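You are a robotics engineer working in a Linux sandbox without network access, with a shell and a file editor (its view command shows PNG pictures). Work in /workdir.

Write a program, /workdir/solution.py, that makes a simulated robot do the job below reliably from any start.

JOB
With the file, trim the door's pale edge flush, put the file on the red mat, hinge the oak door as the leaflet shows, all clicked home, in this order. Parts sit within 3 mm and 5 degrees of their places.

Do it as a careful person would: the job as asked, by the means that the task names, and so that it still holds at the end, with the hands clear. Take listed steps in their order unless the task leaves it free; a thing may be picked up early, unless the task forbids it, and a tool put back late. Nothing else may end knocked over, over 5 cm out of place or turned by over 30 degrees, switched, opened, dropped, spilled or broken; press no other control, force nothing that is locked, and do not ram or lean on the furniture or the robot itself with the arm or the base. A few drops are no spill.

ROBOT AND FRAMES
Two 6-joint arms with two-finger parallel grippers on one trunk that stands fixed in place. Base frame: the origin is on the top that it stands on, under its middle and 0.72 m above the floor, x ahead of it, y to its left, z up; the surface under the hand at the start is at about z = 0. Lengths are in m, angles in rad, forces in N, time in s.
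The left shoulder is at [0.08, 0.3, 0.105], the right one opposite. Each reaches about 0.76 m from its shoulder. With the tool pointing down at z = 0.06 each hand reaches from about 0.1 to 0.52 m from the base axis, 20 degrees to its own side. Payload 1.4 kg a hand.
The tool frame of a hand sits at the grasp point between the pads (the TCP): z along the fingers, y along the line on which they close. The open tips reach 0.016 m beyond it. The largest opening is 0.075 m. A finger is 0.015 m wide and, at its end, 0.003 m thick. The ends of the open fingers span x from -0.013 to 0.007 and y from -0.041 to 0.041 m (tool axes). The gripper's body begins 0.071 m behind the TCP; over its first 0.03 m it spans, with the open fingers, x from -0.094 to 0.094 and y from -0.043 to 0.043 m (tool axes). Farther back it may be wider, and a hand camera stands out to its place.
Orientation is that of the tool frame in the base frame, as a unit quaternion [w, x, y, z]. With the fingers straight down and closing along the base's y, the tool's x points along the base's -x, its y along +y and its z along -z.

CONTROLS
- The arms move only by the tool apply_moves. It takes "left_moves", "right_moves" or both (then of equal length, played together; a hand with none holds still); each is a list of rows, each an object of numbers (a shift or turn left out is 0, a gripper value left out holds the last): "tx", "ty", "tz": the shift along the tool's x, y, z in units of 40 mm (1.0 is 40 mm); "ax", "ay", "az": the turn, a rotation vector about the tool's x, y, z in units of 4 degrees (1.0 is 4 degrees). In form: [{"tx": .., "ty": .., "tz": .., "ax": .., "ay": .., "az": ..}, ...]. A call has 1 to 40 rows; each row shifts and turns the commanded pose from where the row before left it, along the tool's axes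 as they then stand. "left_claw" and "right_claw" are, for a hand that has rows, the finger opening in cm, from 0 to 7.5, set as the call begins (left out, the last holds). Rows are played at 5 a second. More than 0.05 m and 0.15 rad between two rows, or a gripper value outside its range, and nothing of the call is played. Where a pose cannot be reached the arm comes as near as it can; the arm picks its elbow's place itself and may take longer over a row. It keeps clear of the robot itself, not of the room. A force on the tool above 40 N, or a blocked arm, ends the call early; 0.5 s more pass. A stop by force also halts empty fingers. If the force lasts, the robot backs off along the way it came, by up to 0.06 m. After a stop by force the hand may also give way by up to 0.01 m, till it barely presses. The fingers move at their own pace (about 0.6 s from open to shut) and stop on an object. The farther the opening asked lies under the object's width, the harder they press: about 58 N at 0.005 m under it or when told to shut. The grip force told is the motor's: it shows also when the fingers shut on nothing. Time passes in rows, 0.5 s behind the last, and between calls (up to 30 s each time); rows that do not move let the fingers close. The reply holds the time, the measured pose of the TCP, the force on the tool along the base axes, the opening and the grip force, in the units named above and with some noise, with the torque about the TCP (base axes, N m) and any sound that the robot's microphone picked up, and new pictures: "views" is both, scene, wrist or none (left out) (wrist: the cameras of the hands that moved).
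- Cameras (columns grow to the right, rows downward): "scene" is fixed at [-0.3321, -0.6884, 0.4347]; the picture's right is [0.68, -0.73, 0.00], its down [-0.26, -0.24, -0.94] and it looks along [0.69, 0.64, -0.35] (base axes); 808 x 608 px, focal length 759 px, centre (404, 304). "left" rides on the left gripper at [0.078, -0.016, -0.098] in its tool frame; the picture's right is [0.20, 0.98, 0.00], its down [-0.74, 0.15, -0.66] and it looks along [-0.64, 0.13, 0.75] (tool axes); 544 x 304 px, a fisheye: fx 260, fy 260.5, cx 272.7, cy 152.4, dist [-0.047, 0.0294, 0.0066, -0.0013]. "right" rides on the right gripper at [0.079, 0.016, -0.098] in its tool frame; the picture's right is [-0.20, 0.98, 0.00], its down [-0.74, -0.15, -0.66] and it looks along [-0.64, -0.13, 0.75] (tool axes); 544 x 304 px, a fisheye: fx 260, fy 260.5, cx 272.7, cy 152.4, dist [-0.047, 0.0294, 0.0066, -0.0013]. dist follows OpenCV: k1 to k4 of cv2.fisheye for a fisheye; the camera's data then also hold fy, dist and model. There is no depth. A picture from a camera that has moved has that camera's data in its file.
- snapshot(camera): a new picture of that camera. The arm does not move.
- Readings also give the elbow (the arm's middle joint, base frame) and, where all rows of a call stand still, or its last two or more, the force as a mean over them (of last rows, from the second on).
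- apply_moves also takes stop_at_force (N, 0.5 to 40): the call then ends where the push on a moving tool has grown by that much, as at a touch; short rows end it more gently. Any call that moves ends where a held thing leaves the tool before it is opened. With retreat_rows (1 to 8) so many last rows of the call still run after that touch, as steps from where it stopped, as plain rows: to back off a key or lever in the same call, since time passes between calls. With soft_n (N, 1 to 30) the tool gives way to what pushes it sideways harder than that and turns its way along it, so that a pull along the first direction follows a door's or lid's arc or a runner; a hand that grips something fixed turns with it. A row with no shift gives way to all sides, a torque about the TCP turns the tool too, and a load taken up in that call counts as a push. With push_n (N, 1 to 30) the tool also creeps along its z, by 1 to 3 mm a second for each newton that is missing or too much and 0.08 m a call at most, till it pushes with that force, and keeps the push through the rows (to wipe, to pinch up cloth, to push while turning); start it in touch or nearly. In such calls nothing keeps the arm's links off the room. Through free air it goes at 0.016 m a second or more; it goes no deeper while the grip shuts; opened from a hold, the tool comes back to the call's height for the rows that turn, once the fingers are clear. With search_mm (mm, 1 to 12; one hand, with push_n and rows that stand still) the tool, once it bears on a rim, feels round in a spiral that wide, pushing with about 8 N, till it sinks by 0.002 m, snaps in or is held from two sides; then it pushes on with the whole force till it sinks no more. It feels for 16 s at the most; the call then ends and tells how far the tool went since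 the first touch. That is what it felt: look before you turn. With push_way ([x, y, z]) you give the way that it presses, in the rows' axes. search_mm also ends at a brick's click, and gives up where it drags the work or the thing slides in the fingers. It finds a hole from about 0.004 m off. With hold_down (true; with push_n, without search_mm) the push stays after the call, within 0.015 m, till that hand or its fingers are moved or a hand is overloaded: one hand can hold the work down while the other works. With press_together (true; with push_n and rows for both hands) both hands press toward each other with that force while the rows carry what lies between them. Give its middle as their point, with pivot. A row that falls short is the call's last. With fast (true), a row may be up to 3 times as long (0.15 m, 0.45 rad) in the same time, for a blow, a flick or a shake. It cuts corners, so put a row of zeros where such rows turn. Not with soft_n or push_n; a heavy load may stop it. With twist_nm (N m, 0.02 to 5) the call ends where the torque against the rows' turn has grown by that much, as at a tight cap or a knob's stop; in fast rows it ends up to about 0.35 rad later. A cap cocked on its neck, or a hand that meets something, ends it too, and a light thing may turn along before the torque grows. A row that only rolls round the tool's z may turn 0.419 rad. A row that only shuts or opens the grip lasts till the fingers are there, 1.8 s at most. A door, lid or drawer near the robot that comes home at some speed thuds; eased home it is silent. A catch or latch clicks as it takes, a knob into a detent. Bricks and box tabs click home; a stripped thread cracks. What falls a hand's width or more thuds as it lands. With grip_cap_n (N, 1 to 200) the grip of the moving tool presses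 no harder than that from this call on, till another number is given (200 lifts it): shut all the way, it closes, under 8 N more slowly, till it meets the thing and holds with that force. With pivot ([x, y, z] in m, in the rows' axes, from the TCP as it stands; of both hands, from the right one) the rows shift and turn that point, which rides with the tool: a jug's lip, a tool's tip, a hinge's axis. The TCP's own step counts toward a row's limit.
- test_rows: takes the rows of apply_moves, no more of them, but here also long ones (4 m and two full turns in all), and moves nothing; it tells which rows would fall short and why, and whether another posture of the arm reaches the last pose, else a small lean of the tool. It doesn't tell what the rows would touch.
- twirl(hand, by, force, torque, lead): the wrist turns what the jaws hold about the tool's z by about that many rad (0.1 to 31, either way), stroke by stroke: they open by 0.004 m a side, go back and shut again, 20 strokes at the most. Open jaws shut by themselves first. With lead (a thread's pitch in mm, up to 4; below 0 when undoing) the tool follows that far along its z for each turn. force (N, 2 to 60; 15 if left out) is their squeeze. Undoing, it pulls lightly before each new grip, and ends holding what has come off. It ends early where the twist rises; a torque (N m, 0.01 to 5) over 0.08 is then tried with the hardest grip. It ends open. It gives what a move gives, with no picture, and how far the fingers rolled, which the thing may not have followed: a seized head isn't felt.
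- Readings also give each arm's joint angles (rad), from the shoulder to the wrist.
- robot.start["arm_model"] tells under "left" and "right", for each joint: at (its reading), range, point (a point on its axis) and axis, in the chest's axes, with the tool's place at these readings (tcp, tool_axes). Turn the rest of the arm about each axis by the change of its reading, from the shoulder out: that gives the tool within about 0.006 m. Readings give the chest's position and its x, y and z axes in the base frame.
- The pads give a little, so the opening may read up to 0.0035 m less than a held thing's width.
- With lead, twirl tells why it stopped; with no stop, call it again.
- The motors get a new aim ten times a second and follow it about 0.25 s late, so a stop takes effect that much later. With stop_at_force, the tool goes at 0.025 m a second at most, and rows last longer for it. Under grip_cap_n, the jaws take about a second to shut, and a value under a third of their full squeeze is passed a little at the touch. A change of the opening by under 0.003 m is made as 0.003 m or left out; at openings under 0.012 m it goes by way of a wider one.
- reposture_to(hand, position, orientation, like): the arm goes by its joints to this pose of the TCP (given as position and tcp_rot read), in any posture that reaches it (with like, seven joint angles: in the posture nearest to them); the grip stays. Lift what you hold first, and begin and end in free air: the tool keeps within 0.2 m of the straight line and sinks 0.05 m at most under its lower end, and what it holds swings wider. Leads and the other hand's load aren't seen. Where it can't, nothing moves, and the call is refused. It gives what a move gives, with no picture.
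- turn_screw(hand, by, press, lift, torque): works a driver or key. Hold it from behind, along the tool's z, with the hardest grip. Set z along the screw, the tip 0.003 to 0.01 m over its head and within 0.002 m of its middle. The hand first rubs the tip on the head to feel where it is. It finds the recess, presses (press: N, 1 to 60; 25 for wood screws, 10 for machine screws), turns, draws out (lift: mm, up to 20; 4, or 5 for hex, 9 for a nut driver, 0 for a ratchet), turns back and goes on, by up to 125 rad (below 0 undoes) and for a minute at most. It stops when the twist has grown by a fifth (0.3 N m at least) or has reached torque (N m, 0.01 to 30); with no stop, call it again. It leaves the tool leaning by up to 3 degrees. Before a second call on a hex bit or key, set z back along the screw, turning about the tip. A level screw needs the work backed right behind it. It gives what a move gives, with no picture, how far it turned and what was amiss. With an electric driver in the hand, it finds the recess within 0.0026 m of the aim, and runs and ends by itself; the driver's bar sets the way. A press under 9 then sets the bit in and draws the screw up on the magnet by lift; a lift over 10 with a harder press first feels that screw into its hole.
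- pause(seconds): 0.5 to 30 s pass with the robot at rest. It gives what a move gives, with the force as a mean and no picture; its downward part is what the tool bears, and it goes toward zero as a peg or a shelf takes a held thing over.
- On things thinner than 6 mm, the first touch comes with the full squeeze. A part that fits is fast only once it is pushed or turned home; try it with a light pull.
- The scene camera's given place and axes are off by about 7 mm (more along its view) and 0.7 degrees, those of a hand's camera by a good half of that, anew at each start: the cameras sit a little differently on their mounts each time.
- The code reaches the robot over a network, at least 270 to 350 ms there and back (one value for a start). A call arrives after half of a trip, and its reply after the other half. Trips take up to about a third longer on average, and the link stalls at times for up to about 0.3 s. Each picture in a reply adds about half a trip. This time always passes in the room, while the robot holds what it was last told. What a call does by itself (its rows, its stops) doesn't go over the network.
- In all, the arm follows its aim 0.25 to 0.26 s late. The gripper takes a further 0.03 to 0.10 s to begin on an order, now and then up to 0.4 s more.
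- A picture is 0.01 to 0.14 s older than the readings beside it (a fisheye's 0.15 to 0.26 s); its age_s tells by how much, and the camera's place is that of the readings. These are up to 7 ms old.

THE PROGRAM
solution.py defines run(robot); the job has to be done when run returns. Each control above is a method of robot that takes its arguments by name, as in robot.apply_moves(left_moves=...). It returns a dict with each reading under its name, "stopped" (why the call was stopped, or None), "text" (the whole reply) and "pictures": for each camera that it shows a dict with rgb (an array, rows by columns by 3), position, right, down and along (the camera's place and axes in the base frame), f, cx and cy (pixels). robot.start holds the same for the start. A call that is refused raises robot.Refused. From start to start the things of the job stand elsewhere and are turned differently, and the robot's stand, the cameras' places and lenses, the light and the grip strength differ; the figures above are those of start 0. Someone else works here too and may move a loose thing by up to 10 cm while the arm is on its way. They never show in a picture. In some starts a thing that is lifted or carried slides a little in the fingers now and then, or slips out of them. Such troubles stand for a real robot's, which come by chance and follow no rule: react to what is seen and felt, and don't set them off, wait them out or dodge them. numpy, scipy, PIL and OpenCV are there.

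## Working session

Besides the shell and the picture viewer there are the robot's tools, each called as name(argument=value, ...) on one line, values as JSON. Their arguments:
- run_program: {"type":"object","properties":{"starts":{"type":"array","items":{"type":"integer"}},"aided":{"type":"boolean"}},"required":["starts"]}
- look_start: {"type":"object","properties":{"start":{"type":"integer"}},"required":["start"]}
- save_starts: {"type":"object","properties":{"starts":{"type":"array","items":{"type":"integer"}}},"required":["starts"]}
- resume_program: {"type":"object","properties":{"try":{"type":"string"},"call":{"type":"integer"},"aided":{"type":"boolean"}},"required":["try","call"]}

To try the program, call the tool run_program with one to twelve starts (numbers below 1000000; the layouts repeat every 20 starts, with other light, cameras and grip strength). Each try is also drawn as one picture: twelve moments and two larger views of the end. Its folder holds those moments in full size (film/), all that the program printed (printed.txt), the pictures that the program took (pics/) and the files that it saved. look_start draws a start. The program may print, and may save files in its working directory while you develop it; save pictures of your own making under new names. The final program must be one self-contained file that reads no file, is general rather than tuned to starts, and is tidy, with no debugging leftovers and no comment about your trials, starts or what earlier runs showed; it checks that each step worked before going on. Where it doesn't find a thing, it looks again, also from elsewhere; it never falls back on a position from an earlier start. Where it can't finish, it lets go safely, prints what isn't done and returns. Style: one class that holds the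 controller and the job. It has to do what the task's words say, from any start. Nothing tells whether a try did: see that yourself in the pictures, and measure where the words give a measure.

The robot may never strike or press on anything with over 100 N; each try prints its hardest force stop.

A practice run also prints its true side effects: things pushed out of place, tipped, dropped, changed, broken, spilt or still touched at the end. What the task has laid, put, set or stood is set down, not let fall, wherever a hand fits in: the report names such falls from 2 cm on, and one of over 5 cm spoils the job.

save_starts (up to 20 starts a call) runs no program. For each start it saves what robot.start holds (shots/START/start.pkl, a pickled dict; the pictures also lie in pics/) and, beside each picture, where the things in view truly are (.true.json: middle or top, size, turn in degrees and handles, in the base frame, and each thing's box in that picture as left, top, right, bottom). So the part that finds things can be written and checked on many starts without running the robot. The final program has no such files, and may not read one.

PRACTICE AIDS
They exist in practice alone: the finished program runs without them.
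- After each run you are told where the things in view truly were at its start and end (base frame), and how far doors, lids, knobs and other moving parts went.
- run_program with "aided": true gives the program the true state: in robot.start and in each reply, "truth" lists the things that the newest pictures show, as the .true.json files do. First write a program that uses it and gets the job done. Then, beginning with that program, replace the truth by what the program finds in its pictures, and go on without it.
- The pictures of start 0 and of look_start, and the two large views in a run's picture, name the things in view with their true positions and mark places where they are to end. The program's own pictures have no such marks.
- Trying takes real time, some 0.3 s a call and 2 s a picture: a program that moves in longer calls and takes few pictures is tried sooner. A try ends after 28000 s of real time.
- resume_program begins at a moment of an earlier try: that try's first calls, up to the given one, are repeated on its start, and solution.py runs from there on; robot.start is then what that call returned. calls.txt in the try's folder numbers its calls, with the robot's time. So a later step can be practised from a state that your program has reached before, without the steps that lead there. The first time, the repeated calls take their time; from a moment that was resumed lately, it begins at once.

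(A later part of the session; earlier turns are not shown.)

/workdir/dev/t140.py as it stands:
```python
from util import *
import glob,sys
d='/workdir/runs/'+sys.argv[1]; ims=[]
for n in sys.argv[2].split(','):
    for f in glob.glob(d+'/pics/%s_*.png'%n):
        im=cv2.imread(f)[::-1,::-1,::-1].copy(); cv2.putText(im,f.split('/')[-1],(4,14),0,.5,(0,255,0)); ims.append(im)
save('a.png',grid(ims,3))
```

run_program(starts=[2012,2013,2014,2015,2016,2017,2018,2019,2020,2021,2022,2023], aided=false)

```text
start 2012: the program ran to its end; ended at 1075 s after 282 calls; force stops 0; side effects: none; picture: runs/051_start2012/film.png
truly, at the start (base frame, m): file middle [0.369, -0.325, 0.028], turned 30.0 degrees; small oak door middle [0.319, -0.02, 0.041], turned -90.0 degrees; red mat top [0.369, -0.325, 0.021], turned -90.0 degrees; cup hinge middle [0.275, 0.215, 0.023], turned -90.0 degrees; cup hinge middle [0.36, 0.414, 0.02], turned 130.0 degrees; expanding pin middle [0.369, 0.19, 0.017], turned -90.0 degrees; expanding pin middle [0.241, 0.316, 0.017], turned 24.0 degrees; arm cover middle [0.444, 0.215, 0.019], turned -90.0 degrees; expanding pin middle [0.265, 0.42, 0.011], turned -96.0 degrees; expanding pin middle [0.369, 0.325, 0.017], turned -90.0 degrees; arm cover middle [0.444, 0.265, 0.019], turned -90.0 degrees; hinge leaflet middle [0.644, -0.245, 0.133], turned -90.0 degrees; press leaflet middle [0.644, 0.205, 0.133], turned -90.0 degrees; door job board middle [0.369, -0.02, 0.021], turned -90.0 degrees
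truly, at the end (base frame, m): file middle [0.371, -0.325, 0.028], turned 30.0 degrees; small oak door middle [0.319, -0.019, 0.041], turned -90.0 degrees; red mat top [0.369, -0.325, 0.021], turned -90.0 degrees; cup hinge middle [0.422, -0.104, 0.055], turned -90.0 degrees; cup hinge middle [0.422, 0.066, 0.055], turned -90.0 degrees; expanding pin middle [0.387, -0.08, 0.052], turned -108.0 degrees; expanding pin middle [0.387, 0.042, 0.052], turned -69.0 degrees; arm cover middle [0.436, 0.066, 0.073], turned -90.0 degrees; expanding pin middle [0.387, 0.09, 0.052], turned 144.0 degrees; expanding pin middle [0.387, -0.128, 0.052], turned -150.0 degrees; arm cover middle [0.436, -0.104, 0.074], turned -90.0 degrees; hinge leaflet middle [0.644, -0.245, 0.133], turned -90.0 degrees; press leaflet middle [0.644, 0.205, 0.133], turned -90.0 degrees; door job board middle [0.369, -0.02, 0.021], turned -90.0 degrees
The edge is flush, the file is on the mat and the door is hinged.

start 2013: the program ran to its end; ended at 1529 s after 408 calls; force stops 0; side effects: none; picture: runs/051_start2013/film.png
truly, at the start (base frame, m): file middle [0.369, -0.325, 0.028], turned 30.0 degrees; small oak door middle [0.319, -0.02, 0.041], turned -90.0 degrees; red mat top [0.369, -0.325, 0.021], turned -90.0 degrees; cup hinge middle [0.275, 0.215, 0.023], turned -90.0 degrees; cup hinge middle [0.275, 0.315, 0.023], turned -90.0 degrees; expanding pin middle [0.191, 0.204, 0.017], turned 166.0 degrees; expanding pin middle [0.369, 0.235, 0.017], turned -90.0 degrees; arm cover middle [0.444, 0.215, 0.019], turned -90.0 degrees; expanding pin middle [0.371, 0.468, 0.006], turned -8.0 degrees; expanding pin middle [0.309, 0.42, 0.011], turned 6.0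 degrees; arm cover middle [0.444, 0.265, 0.019], turned -90.0 degrees; hinge leaflet middle [0.644, -0.245, 0.133], turned -90.0 degrees; press leaflet middle [0.644, 0.205, 0.133], turned -90.0 degrees; door job board middle [0.369, -0.02, 0.021], turned -90.0 degrees
truly, at the end (base frame, m): file middle [0.374, -0.322, 0.028], turned 29.0 degrees; small oak door middle [0.319, -0.02, 0.041], turned -90.0 degrees; red mat top [0.369, -0.325, 0.021], turned -90.0 degrees; cup hinge middle [0.423, -0.105, 0.055], turned -89.0 degrees; cup hinge middle [0.422, 0.066, 0.055], turned -90.0 degrees; expanding pin middle [0.387, 0.089, 0.052], turned -23.0 degrees; expanding pin middle [0.388, -0.128, 0.052], turned -136.0 degrees; arm cover middle [0.437, -0.104, 0.073], turned -90.0 degrees; expanding pin middle [0.387, 0.041, 0.052], turned 124.0 degrees; expanding pin middle [0.387, -0.08, 0.053], turned -121.0 degrees; arm cover middle [0.436, 0.066, 0.073], turned -90.0 degrees; hinge leaflet middle [0.644, -0.245, 0.133], turned -90.0 degrees; press leaflet middle [0.644, 0.205, 0.133], turned -90.0 degrees; door job board middle [0.369, -0.02, 0.021], turned -90.0 degrees
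The edge is flush, the file is on the mat and the door is hinged.

start 2014: the program ran to its end; ended at 1142 s after 263 calls; force stops 0; side effects: none; picture: runs/051_start2014/film.png
truly, at the start (base frame, m): file middle [0.369, -0.375, 0.028], turned 30.0 degrees; small oak door middle [0.319, -0.07, 0.041], turned -90.0 degrees; red mat top [0.369, -0.375, 0.021], turned -90.0 degrees; cup hinge middle [0.275, 0.165, 0.023], turned -90.0 degrees; cup hinge middle [0.275, 0.265, 0.023], turned -90.0 degrees; expanding pin middle [0.369, 0.14, 0.017], turned -90.0 degrees; expanding pin middle [0.16, 0.112, 0.011], turned 82.0 degrees; arm cover middle [0.176, 0.185, 0.009], turned 6.0 degrees; expanding pin middle [0.408, 0.371, 0.006], turned -171.0 degrees; expanding pin middle [0.274, 0.369, 0.011], turned 45.0 degrees; arm cover middle [0.444, 0.215, 0.019], turned -90.0 degrees; hinge leaflet middle [0.644, -0.295, 0.133], turned -90.0 degrees; door job board middle [0.369, -0.07, 0.021], turned -90.0 degrees; press leaflet middle [0.644, 0.155, 0.133], turned -90.0 degrees
truly, at the end (base frame, m): file middle [0.246, 0.046, 0.06], turned 7.0 degrees; small oak door middle [0.32, -0.07, 0.041], turned -90.0 degrees; red mat top [0.369, -0.375, 0.021], turned -90.0 degrees; cup hinge middle [0.275, 0.165, 0.023], turned -90.0 degrees; cup hinge middle [0.275, 0.265, 0.023], turned -90.0 degrees; expanding pin middle [0.369, 0.14, 0.017], turned -90.0 degrees; expanding pin middle [0.16, 0.112, 0.011], turned 82.0 degrees; arm cover middle [0.176, 0.185, 0.009], turned 6.0 degrees; expanding pin middle [0.408, 0.371, 0.006], turned -171.0 degrees; expanding pin middle [0.274, 0.369, 0.011], turned 45.0 degrees; arm cover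 middle [0.444, 0.215, 0.019], turned -90.0 degrees; hinge leaflet middle [0.644, -0.295, 0.133], turned -90.0 degrees; door job board middle [0.369, -0.07, 0.021], turned -90.0 degrees; press leaflet middle [0.644, 0.155, 0.133], turned -90.0 degrees
Not done: the file is not on the mat, so the door is not hinged.

start 2015: the program ran to its end; ended at 3965 s after 749 calls; force stops 0; side effects: none; picture: runs/051_start2015/film.png
truly, at the start (base frame, m): file middle [0.369, -0.275, 0.028], turned 30.0 degrees; small oak door middle [0.319, 0.03, 0.041], turned -90.0 degrees; red mat top [0.369, -0.275, 0.021], turned -90.0 degrees; cup hinge middle [0.275, 0.265, 0.023], turned -90.0 degrees; cup hinge middle [0.275, 0.365, 0.023], turned -90.0 degrees; expanding pin middle [0.369, 0.24, 0.017], turned -90.0 degrees; expanding pin middle [0.369, 0.285, 0.017], turned -90.0 degrees; arm cover middle [0.444, 0.265, 0.019], turned -90.0 degrees; expanding pin middle [0.305, 0.518, 0.006], turned -164.0 degrees; expanding pin middle [0.125, 0.395, 0.006], turned -91.0 degrees; arm cover middle [0.444, 0.315, 0.019], turned -90.0 degrees; press leaflet middle [0.644, 0.255, 0.133], turned -90.0 degrees; hinge leaflet middle [0.644, -0.195, 0.133], turned -90.0 degrees; door job board middle [0.369, 0.03, 0.021], turned -90.0 degrees
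truly, at the end (base frame, m): file middle [0.375, -0.273, 0.028], turned 30.0 degrees; small oak door middle [0.321, 0.029, 0.041], turned -90.0 degrees; red mat top [0.371, -0.275, 0.021], turned -90.0 degrees; cup hinge middle [0.423, -0.057, 0.047], turned -91.0 degrees; cup hinge middle [0.427, -0.032, 0.055], turned -70.0 degrees; expanding pin middle [0.305, 0.518, 0.006], turned -164.0 degrees; expanding pin middle [0.125, 0.395, 0.006], turned -91.0 degrees; press leaflet middle [0.644, 0.255, 0.133], turned -90.0 degrees; hinge leaflet middle [0.644, -0.195, 0.133], turned -90.0 degrees; door job board middle [0.371, 0.03, 0.021], turned -90.0 degrees
Not done: not every hinge is fitted, and the steps after that are left.

start 2016: the program ran to its end; ended at 1392 s after 369 calls; force stops 0; side effects: none; picture: runs/051_start2016/film.png
truly, at the start (base frame, m): file middle [0.369, -0.275, 0.028], turned 30.0 degrees; small oak door middle [0.319, 0.03, 0.041], turned -90.0 degrees; red mat top [0.369, -0.275, 0.021], turned -90.0 degrees; cup hinge middle [0.275, 0.265, 0.023], turned -90.0 degrees; cup hinge middle [0.275, 0.365, 0.023], turned -90.0 degrees; expanding pin middle [0.369, 0.24, 0.017], turned -90.0 degrees; expanding pin middle [0.187, 0.407, 0.011], turned -59.0 degrees; arm cover middle [0.375, 0.48, 0.009], turned -91.0 degrees; expanding pin middle [0.328, 0.463, 0.017], turned -35.0 degrees; arm cover middle [0.177, 0.333, 0.009], turned -158.0 degrees; hinge leaflet middle [0.644, -0.195, 0.133], turned -90.0 degrees; door job board middle [0.369, 0.03, 0.021], turned -90.0 degrees
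truly, at the end (base frame, m): file middle [0.373, -0.273, 0.028], turned 30.0 degrees; small oak door middle [0.319, 0.029, 0.041], turned -90.0 degrees; red mat top [0.369, -0.275, 0.021], turned -90.0 degrees; cup hinge middle [0.422, -0.055, 0.055], turned -90.0 degrees; cup hinge middle [0.422, 0.115, 0.055], turned -90.0 degrees; expanding pin middle [0.388, -0.079, 0.052], turned -137.0 degrees; expanding pin middle [0.387, 0.091, 0.052], turned -124.0 degrees; arm cover middle [0.437, -0.055, 0.073], turned 90.0 degrees; expanding pin middle [0.387, -0.031, 0.052], turned -141.0 degrees; expanding pin middle [0.387, 0.139, 0.052], turned 175.0 degrees; arm cover middle [0.436, 0.115, 0.073], turned 90.0 degrees; press leaflet middle [0.644, 0.255, 0.133], turned -90.0 degrees; hinge leaflet middle [0.644, -0.195, 0.133], turned -90.0 degrees; door job board middle [0.369, 0.03, 0.021], turned -90.0 degrees
The edge is flush, the file is on the mat and the door is hinged.

start 2017: the program ran to its end; ended at 1429 s after 373 calls; force stops 0; side effects: none; picture: runs/051_start2017/film.png
truly, at the start (base frame, m): file middle [0.369, -0.375, 0.028], turned 30.0 degrees; small oak door middle [0.319, -0.07, 0.041], turned -90.0 degrees; red mat top [0.369, -0.375, 0.021], turned -90.0 degrees; cup hinge middle [0.275, 0.165, 0.023], turned -90.0 degrees; cup hinge middle [0.275, 0.265, 0.023], turned -90.0 degrees; expanding pin middle [0.145, 0.139, 0.006], turned 106.0 degrees; expanding pin middle [0.369, 0.185, 0.017], turned -90.0 degrees; arm cover middle [0.183, 0.238, 0.006], turned 0.0 degrees; expanding pin middle [0.369, 0.23, 0.017], turned -90.0 degrees; expanding pin middle [0.369, 0.275, 0.017], turned -90.0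 degrees; arm cover middle [0.317, 0.376, 0.006], turned 106.0 degrees; hinge leaflet middle [0.644, -0.295, 0.133], turned -90.0 degrees; door job board middle [0.369, -0.07, 0.021], turned -90.0 degrees; press leaflet middle [0.644, 0.155, 0.133], turned -90.0 degrees
truly, at the end (base frame, m): file middle [0.368, -0.373, 0.028], turned 30.0 degrees; small oak door middle [0.318, -0.069, 0.041], turned -90.0 degrees; red mat top [0.369, -0.375, 0.021], turned -90.0 degrees; cup hinge middle [0.421, -0.154, 0.055], turned -90.0 degrees; cup hinge middle [0.421, 0.016, 0.055], turned -90.0 degrees; expanding pin middle [0.386, 0.04, 0.053], turned 31.0 degrees; expanding pin middle [0.386, -0.178, 0.052], turned -139.0 degrees; arm cover middle [0.436, -0.154, 0.073], turned -90.0 degrees; expanding pin middle [0.386, -0.008, 0.052], turned -139.0 degrees; expanding pin middle [0.386, -0.13, 0.052], turned -143.0 degrees; arm cover middle [0.436, 0.016, 0.073], turned 90.0 degrees; hinge leaflet middle [0.644, -0.295, 0.133], turned -90.0 degrees; door job board middle [0.369, -0.07, 0.021], turned -90.0 degrees; press leaflet middle [0.644, 0.155, 0.133], turned -90.0 degrees
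The edge is flush, the file is on the mat and the door is hinged.

start 2018: the program ran to its end; ended at 1133 s after 308 calls; force stops 0; side effects: none; picture: runs/051_start2018/film.png
truly, at the start (base frame, m): file middle [0.369, -0.325, 0.028], turned 30.0 degrees; small oak door middle [0.319, -0.02, 0.041], turned -90.0 degrees; red mat top [0.369, -0.325, 0.021], turned -90.0 degrees; cup hinge middle [0.275, 0.215, 0.023], turned -90.0 degrees; cup hinge middle [0.275, 0.315, 0.023], turned -90.0 degrees; expanding pin middle [0.369, 0.19, 0.017], turned -90.0 degrees; expanding pin middle [0.369, 0.235, 0.017], turned -90.0 degrees; arm cover middle [0.444, 0.215, 0.019], turned -90.0 degrees; expanding pin middle [0.369, 0.28, 0.017], turned -90.0 degrees; expanding pin middle [0.355, 0.426, 0.006], turned 177.0 degrees; arm cover middle [0.444, 0.265, 0.019], turned -90.0 degrees; hinge leaflet middle [0.645, -0.271, 0.133], turned -90.0 degrees; press leaflet middle [0.644, 0.205, 0.133], turned -90.0 degrees; door job board middle [0.369, -0.02, 0.021], turned -90.0 degrees
truly, at the end (base frame, m): file middle [0.371, -0.323, 0.028], turned 30.0 degrees; small oak door middle [0.319, -0.019, 0.041], turned -90.0 degrees; red mat top [0.369, -0.325, 0.021], turned -90.0 degrees; cup hinge middle [0.422, -0.105, 0.056], turned -91.0 degrees; cup hinge middle [0.422, 0.066, 0.055], turned -90.0 degrees; expanding pin middle [0.387, 0.041, 0.052], turned -122.0 degrees; expanding pin middle [0.387, -0.081, 0.052], turned -124.0 degrees; arm cover middle [0.436, 0.065, 0.073], turned -90.0 degrees; expanding pin middle [0.386, -0.129, 0.052], turned -142.0 degrees; expanding pin middle [0.387, 0.089, 0.052], turned 140.0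 degrees; arm cover middle [0.436, -0.105, 0.073], turned -90.0 degrees; hinge leaflet middle [0.645, -0.271, 0.133], turned -90.0 degrees; door job board middle [0.369, -0.02, 0.021], turned -90.0 degrees; press leaflet middle [0.644, 0.205, 0.133], turned -90.0 degrees
The edge is flush, the file is on the mat and the door is hinged.

start 2019: the program ran to its end; ended at 1395 s after 386 calls; force stops 0; side effects: none; picture: runs/051_start2019/film.png
truly, at the start (base frame, m): file middle [0.369, -0.375, 0.028], turned 30.0 degrees; small oak door middle [0.319, -0.07, 0.041], turned -90.0 degrees; red mat top [0.369, -0.375, 0.021], turned -90.0 degrees; cup hinge middle [0.275, 0.165, 0.023], turned -90.0 degrees; cup hinge middle [0.275, 0.265, 0.023], turned -90.0 degrees; expanding pin middle [0.369, 0.14, 0.017], turned -90.0 degrees; expanding pin middle [0.291, 0.369, 0.011], turned -46.0 degrees; arm cover middle [0.172, 0.123, 0.006], turned 159.0 degrees; expanding pin middle [0.183, 0.277, 0.011], turned 21.0 degrees; expanding pin middle [0.322, 0.422, 0.006], turned -169.0 degrees; arm cover middle [0.444, 0.215, 0.019], turned -90.0 degrees; hinge leaflet middle [0.644, -0.295, 0.133], turned -90.0 degrees; door job board middle [0.369, -0.07, 0.021], turned -90.0 degrees; press leaflet middle [0.644, 0.155, 0.133], turned -90.0 degrees
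truly, at the end (base frame, m): file middle [0.371, -0.372, 0.028], turned 30.0 degrees; small oak door middle [0.318, -0.069, 0.041], turned -90.0 degrees; red mat top [0.369, -0.375, 0.021], turned -90.0 degrees; cup hinge middle [0.421, -0.155, 0.055], turned -90.0 degrees; cup hinge middle [0.421, 0.015, 0.055], turned -90.0 degrees; expanding pin middle [0.387, -0.178, 0.052], turned -121.0 degrees; expanding pin middle [0.387, -0.13, 0.052], turned -179.0 degrees; arm cover middle [0.436, 0.016, 0.073], turned -90.0 degrees; expanding pin middle [0.387, -0.008, 0.052], turned -17.0 degrees; expanding pin middle [0.386, 0.04, 0.052], turned -127.0 degrees; arm cover middle [0.436, -0.155, 0.073], turned 90.0 degrees; door job board middle [0.369, -0.07, 0.021], turned -90.0 degrees; hinge leaflet middle [0.644, -0.295, 0.133], turned -90.0 degrees
The edge is flush, the file is on the mat and the door is hinged.

start 2020: the program ran to its end; ended at 1455 s after 387 calls; force stops 0; side effects: none; picture: runs/051_start2020/film.png
truly, at the start (base frame, m): file middle [0.319, -0.325, 0.028], turned 30.0 degrees; small oak door middle [0.269, -0.02, 0.041], turned -90.0 degrees; red mat top [0.319, -0.325, 0.021], turned -90.0 degrees; cup hinge middle [0.225, 0.215, 0.023], turned -90.0 degrees; cup hinge middle [0.225, 0.315, 0.023], turned -90.0 degrees; expanding pin middle [0.319, 0.19, 0.017], turned -90.0 degrees; expanding pin middle [0.319, 0.235, 0.017], turned -90.0 degrees; arm cover middle [0.394, 0.215, 0.019], turned -90.0 degrees; expanding pin middle [0.293, 0.443, 0.011], turned -4.0 degrees; expanding pin middle [0.233, 0.477, 0.006], turned 176.0 degrees; arm cover middle [0.394, 0.265, 0.019], turned -90.0 degrees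; hinge leaflet middle [0.594, -0.245, 0.133], turned -90.0 degrees; press leaflet middle [0.594, 0.205, 0.133], turned -90.0 degrees; door job board middle [0.319, -0.02, 0.021], turned -90.0 degrees; rough pine batten middle [0.81, -0.382, 0.014], turned 90.0 degrees
truly, at the end (base frame, m): file middle [0.323, -0.325, 0.028], turned 30.0 degrees; small oak door middle [0.269, -0.019, 0.041], turned -90.0 degrees; red mat top [0.319, -0.325, 0.021], turned -90.0 degrees; cup hinge middle [0.372, -0.105, 0.055], turned -90.0 degrees; cup hinge middle [0.372, 0.066, 0.056], turned -90.0 degrees; expanding pin middle [0.337, -0.128, 0.052], turned -127.0 degrees; expanding pin middle [0.337, -0.08, 0.052], turned -143.0 degrees; arm cover middle [0.386, 0.066, 0.073], turned -90.0 degrees; expanding pin middle [0.336, 0.09, 0.052], turned 45.0 degrees; expanding pin middle [0.336, 0.042, 0.052], turned 18.0 degrees; arm cover middle [0.386, -0.104, 0.073], turned -90.0 degrees; hinge leaflet middle [0.594, -0.245, 0.133], turned -90.0 degrees; press leaflet middle [0.594, 0.205, 0.133], turned -90.0 degrees; door job board middle [0.319, -0.02, 0.021], turned -90.0 degrees
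The edge is flush, the file is on the mat and the door is hinged.

start 2021: the program ran to its end; ended at 1270 s after 317 calls; force stops 0; side effects: none; picture: runs/051_start2021/film.png
truly, at the start (base frame, m): file middle [0.319, -0.325, 0.028], turned 30.0 degrees; small oak door middle [0.269, -0.02, 0.041], turned -90.0 degrees; red mat top [0.319, -0.325, 0.021], turned -90.0 degrees; cup hinge middle [0.225, 0.215, 0.023], turned -90.0 degrees; cup hinge middle [0.225, 0.315, 0.023], turned -90.0 degrees; expanding pin middle [0.133, 0.229, 0.011], turned -127.0 degrees; expanding pin middle [0.319, 0.235, 0.017], turned -90.0 degrees; arm cover middle [0.394, 0.215, 0.019], turned -90.0 degrees; expanding pin middle [0.319, 0.28, 0.017], turned -90.0 degrees; expanding pin middle [0.319, 0.325, 0.017], turned -90.0 degrees; arm cover middle [0.394, 0.265, 0.019], turned -90.0 degrees; hinge leaflet middle [0.594, -0.245, 0.133], turned -90.0 degrees; press leaflet middle [0.594, 0.205, 0.133], turned -90.0 degrees; door job board middle [0.319, -0.02, 0.021], turned -90.0 degrees; rough pine batten middle [0.81, -0.382, 0.014], turned 90.0 degrees; white spirit bottle middle [0.76, -0.04, 0.122], turned 70.0 degrees
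truly, at the end (base frame, m): file middle [0.322, -0.325, 0.028], turned 30.0 degrees; small oak door middle [0.27, -0.02, 0.041], turned -90.0 degrees; red mat top [0.319, -0.325, 0.021], turned -90.0 degrees; cup hinge middle [0.373, -0.104, 0.056], turned -90.0 degrees; cup hinge middle [0.373, 0.066, 0.055], turned -90.0 degrees; expanding pin middle [0.338, 0.089, 0.053], turned 122.0 degrees; expanding pin middle [0.338, -0.129, 0.052], turned -135.0 degrees; arm cover middle [0.387, 0.066, 0.073], turned -90.0 degrees; expanding pin middle [0.338, -0.081, 0.052], turned -144.0 degrees; expanding pin middle [0.338, 0.041, 0.052], turned -159.0 degrees; arm cover middle [0.387, -0.104, 0.073], turned -90.0 degrees; hinge leaflet middle [0.594, -0.245, 0.133], turned -90.0 degrees; press leaflet middle [0.594, 0.205, 0.133], turned -90.0 degrees; door job board middle [0.319, -0.02, 0.021], turned -90.0 degrees
The edge is flush, the file is on the mat and the door is hinged.

start 2022: the program ran to its end; ended at 1259 s after 347 calls; force stops 0; side effects: none; picture: runs/051_start2022/film.png
truly, at the start (base frame, m): file middle [0.369, -0.225, 0.028], turned 30.0 degrees; small oak door middle [0.319, 0.08, 0.041], turned -90.0 degrees; red mat top [0.369, -0.225, 0.021], turned -90.0 degrees; cup hinge middle [0.275, 0.315, 0.023], turned -90.0 degrees; cup hinge middle [0.275, 0.415, 0.023], turned -90.0 degrees; expanding pin middle [0.369, 0.523, 0.011], turned -108.0 degrees; expanding pin middle [0.369, 0.335, 0.017], turned -90.0 degrees; arm cover middle [0.444, 0.315, 0.019], turned -90.0 degrees; expanding pin middle [0.183, 0.47, 0.011], turned 4.0 degrees; expanding pin middle [0.369, 0.425, 0.017], turned -90.0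 degrees; arm cover middle [0.444, 0.365, 0.019], turned -90.0 degrees; press leaflet middle [0.644, 0.305, 0.133], turned -90.0 degrees; door job board middle [0.369, 0.08, 0.021], turned -90.0 degrees; hinge leaflet middle [0.644, -0.145, 0.133], turned -90.0 degrees
truly, at the end (base frame, m): file middle [0.371, -0.225, 0.028], turned 30.0 degrees; small oak door middle [0.319, 0.08, 0.041], turned -90.0 degrees; red mat top [0.369, -0.225, 0.021], turned -90.0 degrees; cup hinge middle [0.422, 0.165, 0.055], turned -90.0 degrees; cup hinge middle [0.423, -0.004, 0.055], turned -90.0 degrees; expanding pin middle [0.388, -0.028, 0.053], turned 108.0 degrees; expanding pin middle [0.387, 0.142, 0.052], turned -162.0 degrees; arm cover middle [0.436, 0.166, 0.073], turned -90.0 degrees; expanding pin middle [0.387, 0.19, 0.052], turned 55.0 degrees; expanding pin middle [0.387, 0.02, 0.052], turned -154.0 degrees; arm cover middle [0.437, -0.004, 0.073], turned -90.0 degrees; press leaflet middle [0.644, 0.305, 0.133], turned -90.0 degrees; door job board middle [0.369, 0.08, 0.021], turned -90.0 degrees
The edge is flush, the file is on the mat and the door is hinged.

start 2023: the program ran to its end; ended at 1397 s after 375 calls; force stops 0; side effects: none; picture: runs/051_start2023/film.png
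truly, at the start (base frame, m): file middle [0.319, -0.325, 0.028], turned 30.0 degrees; small oak door middle [0.269, -0.02, 0.041], turned -90.0 degrees; red mat top [0.319, -0.325, 0.021], turned -90.0 degrees; cup hinge middle [0.225, 0.215, 0.023], turned -90.0 degrees; cup hinge middle [0.225, 0.315, 0.023], turned -90.0 degrees; expanding pin middle [0.319, 0.19, 0.017], turned -90.0 degrees; expanding pin middle [0.319, 0.235, 0.017], turned -90.0 degrees; arm cover middle [0.394, 0.215, 0.019], turned -90.0 degrees; expanding pin middle [0.319, 0.28, 0.017], turned -90.0 degrees; expanding pin middle [0.353, 0.465, 0.006], turned 162.0 degrees; arm cover middle [0.394, 0.265, 0.019], turned -90.0 degrees; hinge leaflet middle [0.594, -0.245, 0.133], turned -90.0 degrees; press leaflet middle [0.594, 0.205, 0.133], turned -90.0 degrees; door job board middle [0.319, -0.02, 0.021], turned -90.0 degrees; rough pine batten middle [0.81, -0.382, 0.014], turned 90.0 degrees
truly, at the end (base frame, m): file middle [0.322, -0.324, 0.028], turned 30.0 degrees; small oak door middle [0.268, -0.02, 0.041], turned -90.0 degrees; red mat top [0.319, -0.325, 0.021], turned -90.0 degrees; cup hinge middle [0.371, -0.105, 0.055], turned -90.0 degrees; cup hinge middle [0.372, 0.065, 0.055], turned -90.0 degrees; expanding pin middle [0.337, 0.041, 0.052], turned -137.0 degrees; expanding pin middle [0.336, -0.081, 0.052], turned -124.0 degrees; arm cover middle [0.386, -0.105, 0.073], turned -90.0 degrees; expanding pin middle [0.336, -0.129, 0.052], turned -106.0 degrees; expanding pin middle [0.337, 0.089, 0.052], turned -57.0 degrees; arm cover middle [0.386, 0.065, 0.073], turned -90.0 degrees; hinge leaflet middle [0.594, -0.245, 0.133], turned -90.0 degrees; press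 leaflet middle [0.594, 0.205, 0.133], turned -90.0 degrees; door job board middle [0.319, -0.02, 0.021], turned -90.0 degrees
The edge is flush, the file is on the mat and the door is hinged.
```

```bash
cd /workdir; cp solution.py dev/final_051.py; cp -r dev/src dev/src_051; for r in 2014 2015; do ls runs/051_start$r/pics | grep png | sed 's/.png//;s/_left/l/;s/_right/r/' | head -150 | tr '\n' ' '; echo; done; sed -n 140,166p dev/src/80_job.py
```

```text
000l 000r 000_scene 001r 002r 004r 005r 007r 010l 011l 013l 014l 018r 019r 021r 023r 027l 029l 030l 032l 033l 035l 037l 039l 041l 042l 044l 045l 047l 048l 050l 051l 053l 054l 056l 059r 066r 082r 094r 106r 117r 129r 148r 150r 151r 152r 153r 154r 155r 157r 158r 159r 169r 170r 171r 172r 173r 174r 175r 177r 187r 188r 189r 191r 192r 193r 194r 195r 206r 207r 208r 209r 210r 211r 212r 213r 225r 226r 227r 228r 229r 230r 232r 234l 245l 247l 248l 249l 250l 251l 252l 254r 264r 265r 266r 267r 268r 269r 270r 273l 284l 285l 286l 287l 288l 290l 291l 293r 304r 305r 306r 308r 309r 
000l 000r 000_scene 001r 002r 004r 005r 007r 010l 011l 013l 014l 017r 019r 021r 023r 027l 029l 031l 032l 034l 035l 037l 039l 041l 042l 044l 045l 047l 048l 050l 051l 053l 054l 056l 057l 059l 061r 067r 072r 073r 074r 076r 077r 078r 084r 096r 108r 120r 132r 143r 145r 160r 161r 167r 169r 170r 171r 173l 180l 197l 213l 229l 245l 261l 277l 293l 309l 312l 313l 315l 317r 318r 319r 322l 323l 324l 325l 326l 327l 329l 330l 331l 332l 333l 334l 335l 338r 340l 341l 342l 343l 344l 345l 348r 349r 350r 351r 352r 353r 354r 355r 357r 358r 360l 361l 362l 363l 364l 365l 366l 368l 369l 370l 371l 373r 374r 375r 377l 378l 380l 381l 382l 383l 384l 385l 386l 387l 388l 390r 391r 392r 393r 396l 397l 398l 399l 400l 401l 403r 404r 406l 413l 414l 415l 417l 425l 429l 430l 431l 
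        shares, pulls = np.array([(0, 1 / 3, 2 / 3, 1, 1, 1, 2 / 3, 1 / 3, 0, 0),
                                  (1, 1, 1, 1, 0.7, -1, -1, -1, -1, -0.7)])
        contact, stroke = apply(file.in_hand, filing_contact(heading(first))), last[:3, 3] - first[:3, 3]
        start, pull, sound = first @ inverse(file.in_hand), 2.6, True
        self.move("right", start, step=0.008)
        for trips in [1, 1, 1] + [3] * round(0.24 / length(stroke)):
            tools = shifted(start, np.outer(np.tile(shares, trips), stroke))
            forces = np.outer(np.tile(pulls, trips), pull * EY) + (0.6, 0, -6.5)
            sound = self.press("right", contact, tools, forces) and self.holds("right")
            miss = self.held_pose("right")[:3, 3] - first[:3, 3]
            self.note("stroked", first, pull)
            if not sound or abs(miss[2]) > 0.007:
                self.shunned.append(("right", start))
                sound = False
                break
            start, pull = shifted(start, -0.6 * miss[0] * EX), np.clip(pull + 100 * miss[1], 1.5, 4)
        if self.holds("right"):
            self.move("right", shifted(self.tool("right"), 0.012 * EZ), step=0.01)
        return sound

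    def find_file(self):
        """The file, where it was just seen; None if it is nowhere."""
        for _ in range(3):
            self.find(["file"])
            for file in self.known("file"):
                if file.sharp or self.examine(file):
                    return file
```

View /workdir/runs/051_start2014/film.png

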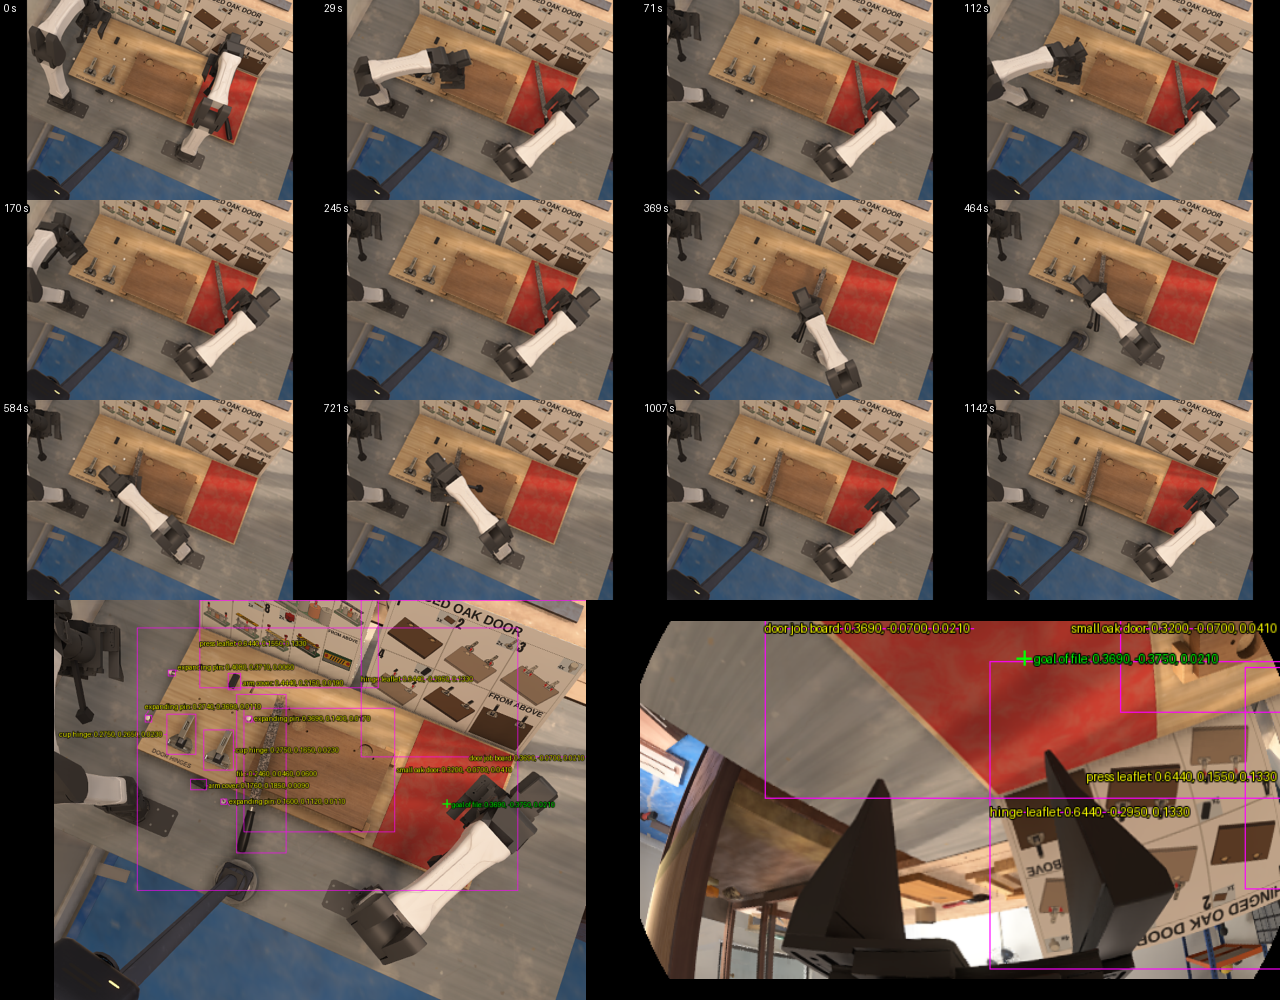

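View /workdir/runs/051_start2015/film.png

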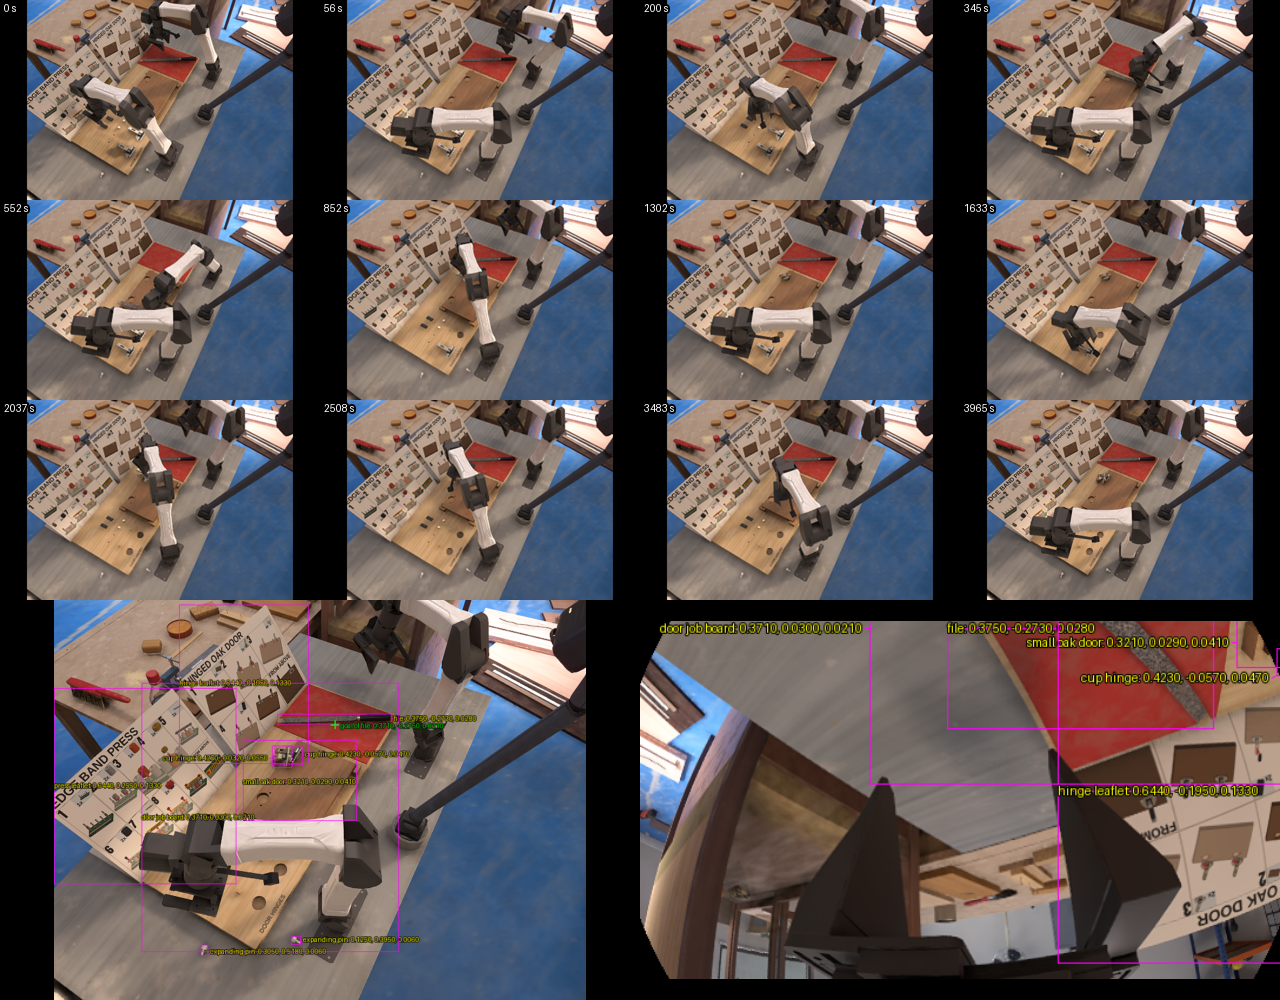

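```bash
cd /workdir/dev; python t140.py 051_start2014 117,129,148,150,151,152,154,155,159; cp ../pics/a.png ../pics/b.png; python t140.py 051_start2015 173,180,197,213,229,245,293,309,312; sed -n 108,160p ../runs/051_start2014/calls.txt | awk '{printf "%s:%s:%s ", $1,$2,substr($4,1,4)} END{print ""}'; sed -n 160,200p ../runs/051_start2015/calls.txt | awk '{printf "%s:%s:%s ", $1,$2,substr($4,1,4)} END{print ""}'
```

```text
108:572.5:appl 109:576.1:appl 110:577.5:appl 111:579.5:appl 112:581.6:appl 113:584.1:appl 114:588.6:appl 115:593.6:appl 116:601.3:appl 117:605.9:appl 118:612.5:appl 119:615.7:appl 120:619.0:appl 121:623.5:appl 122:631.5:appl 123:633.6:appl 124:634.9:appl 125:636.9:appl 126:639.2:appl 127:643.0:appl 128:644.4:appl 129:646.4:appl 130:648.5:appl 131:650.8:appl 132:655.3:appl 133:660.3:appl 134:668.6:appl 135:673.2:appl 136:679.3:appl 137:683.8:appl 138:692.1:appl 139:694.2:appl 140:695.3:appl 141:696.3:appl 142:698.3:appl 143:700.5:appl 144:704.1:appl 145:705.6:appl 146:707.6:appl 147:709.6:appl 148:712.0:appl 149:716.5:appl 150:721.5:appl 151:727.8:appl 152:731.3:appl 153:736.4:appl 154:739.9:appl 155:747.7:appl 156:749.9:appl 157:750.9:appl 158:751.9:appl 159:754.0:appl 160:756.2:appl 
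160:750.3:appl 161:753.9:appl 162:757.8:appl 163:761.6:appl 164:765.5:appl 165:769.3:appl 166:773.2:appl 167:777.0:appl 168:780.9:appl 169:784.7:appl 170:788.0:appl 171:789.9:appl 172:791.6:appl 173:794.8:appl 174:798.1:appl 175:801.3:appl 176:805.0:appl 177:808.8:appl 178:812.7:appl 179:816.5:appl 180:820.4:appl 181:824.2:appl 182:828.0:appl 183:831.9:appl 184:835.7:appl 185:839.0:appl 186:841.0:appl 187:842.6:appl 188:845.9:appl 189:849.1:appl 190:852.4:appl 191:856.0:appl 192:859.9:appl 193:863.8:appl 194:867.6:appl 195:871.4:appl 196:875.3:appl 197:879.1:appl 198:883.0:appl 199:886.9:appl 200:890.1:appl 
```

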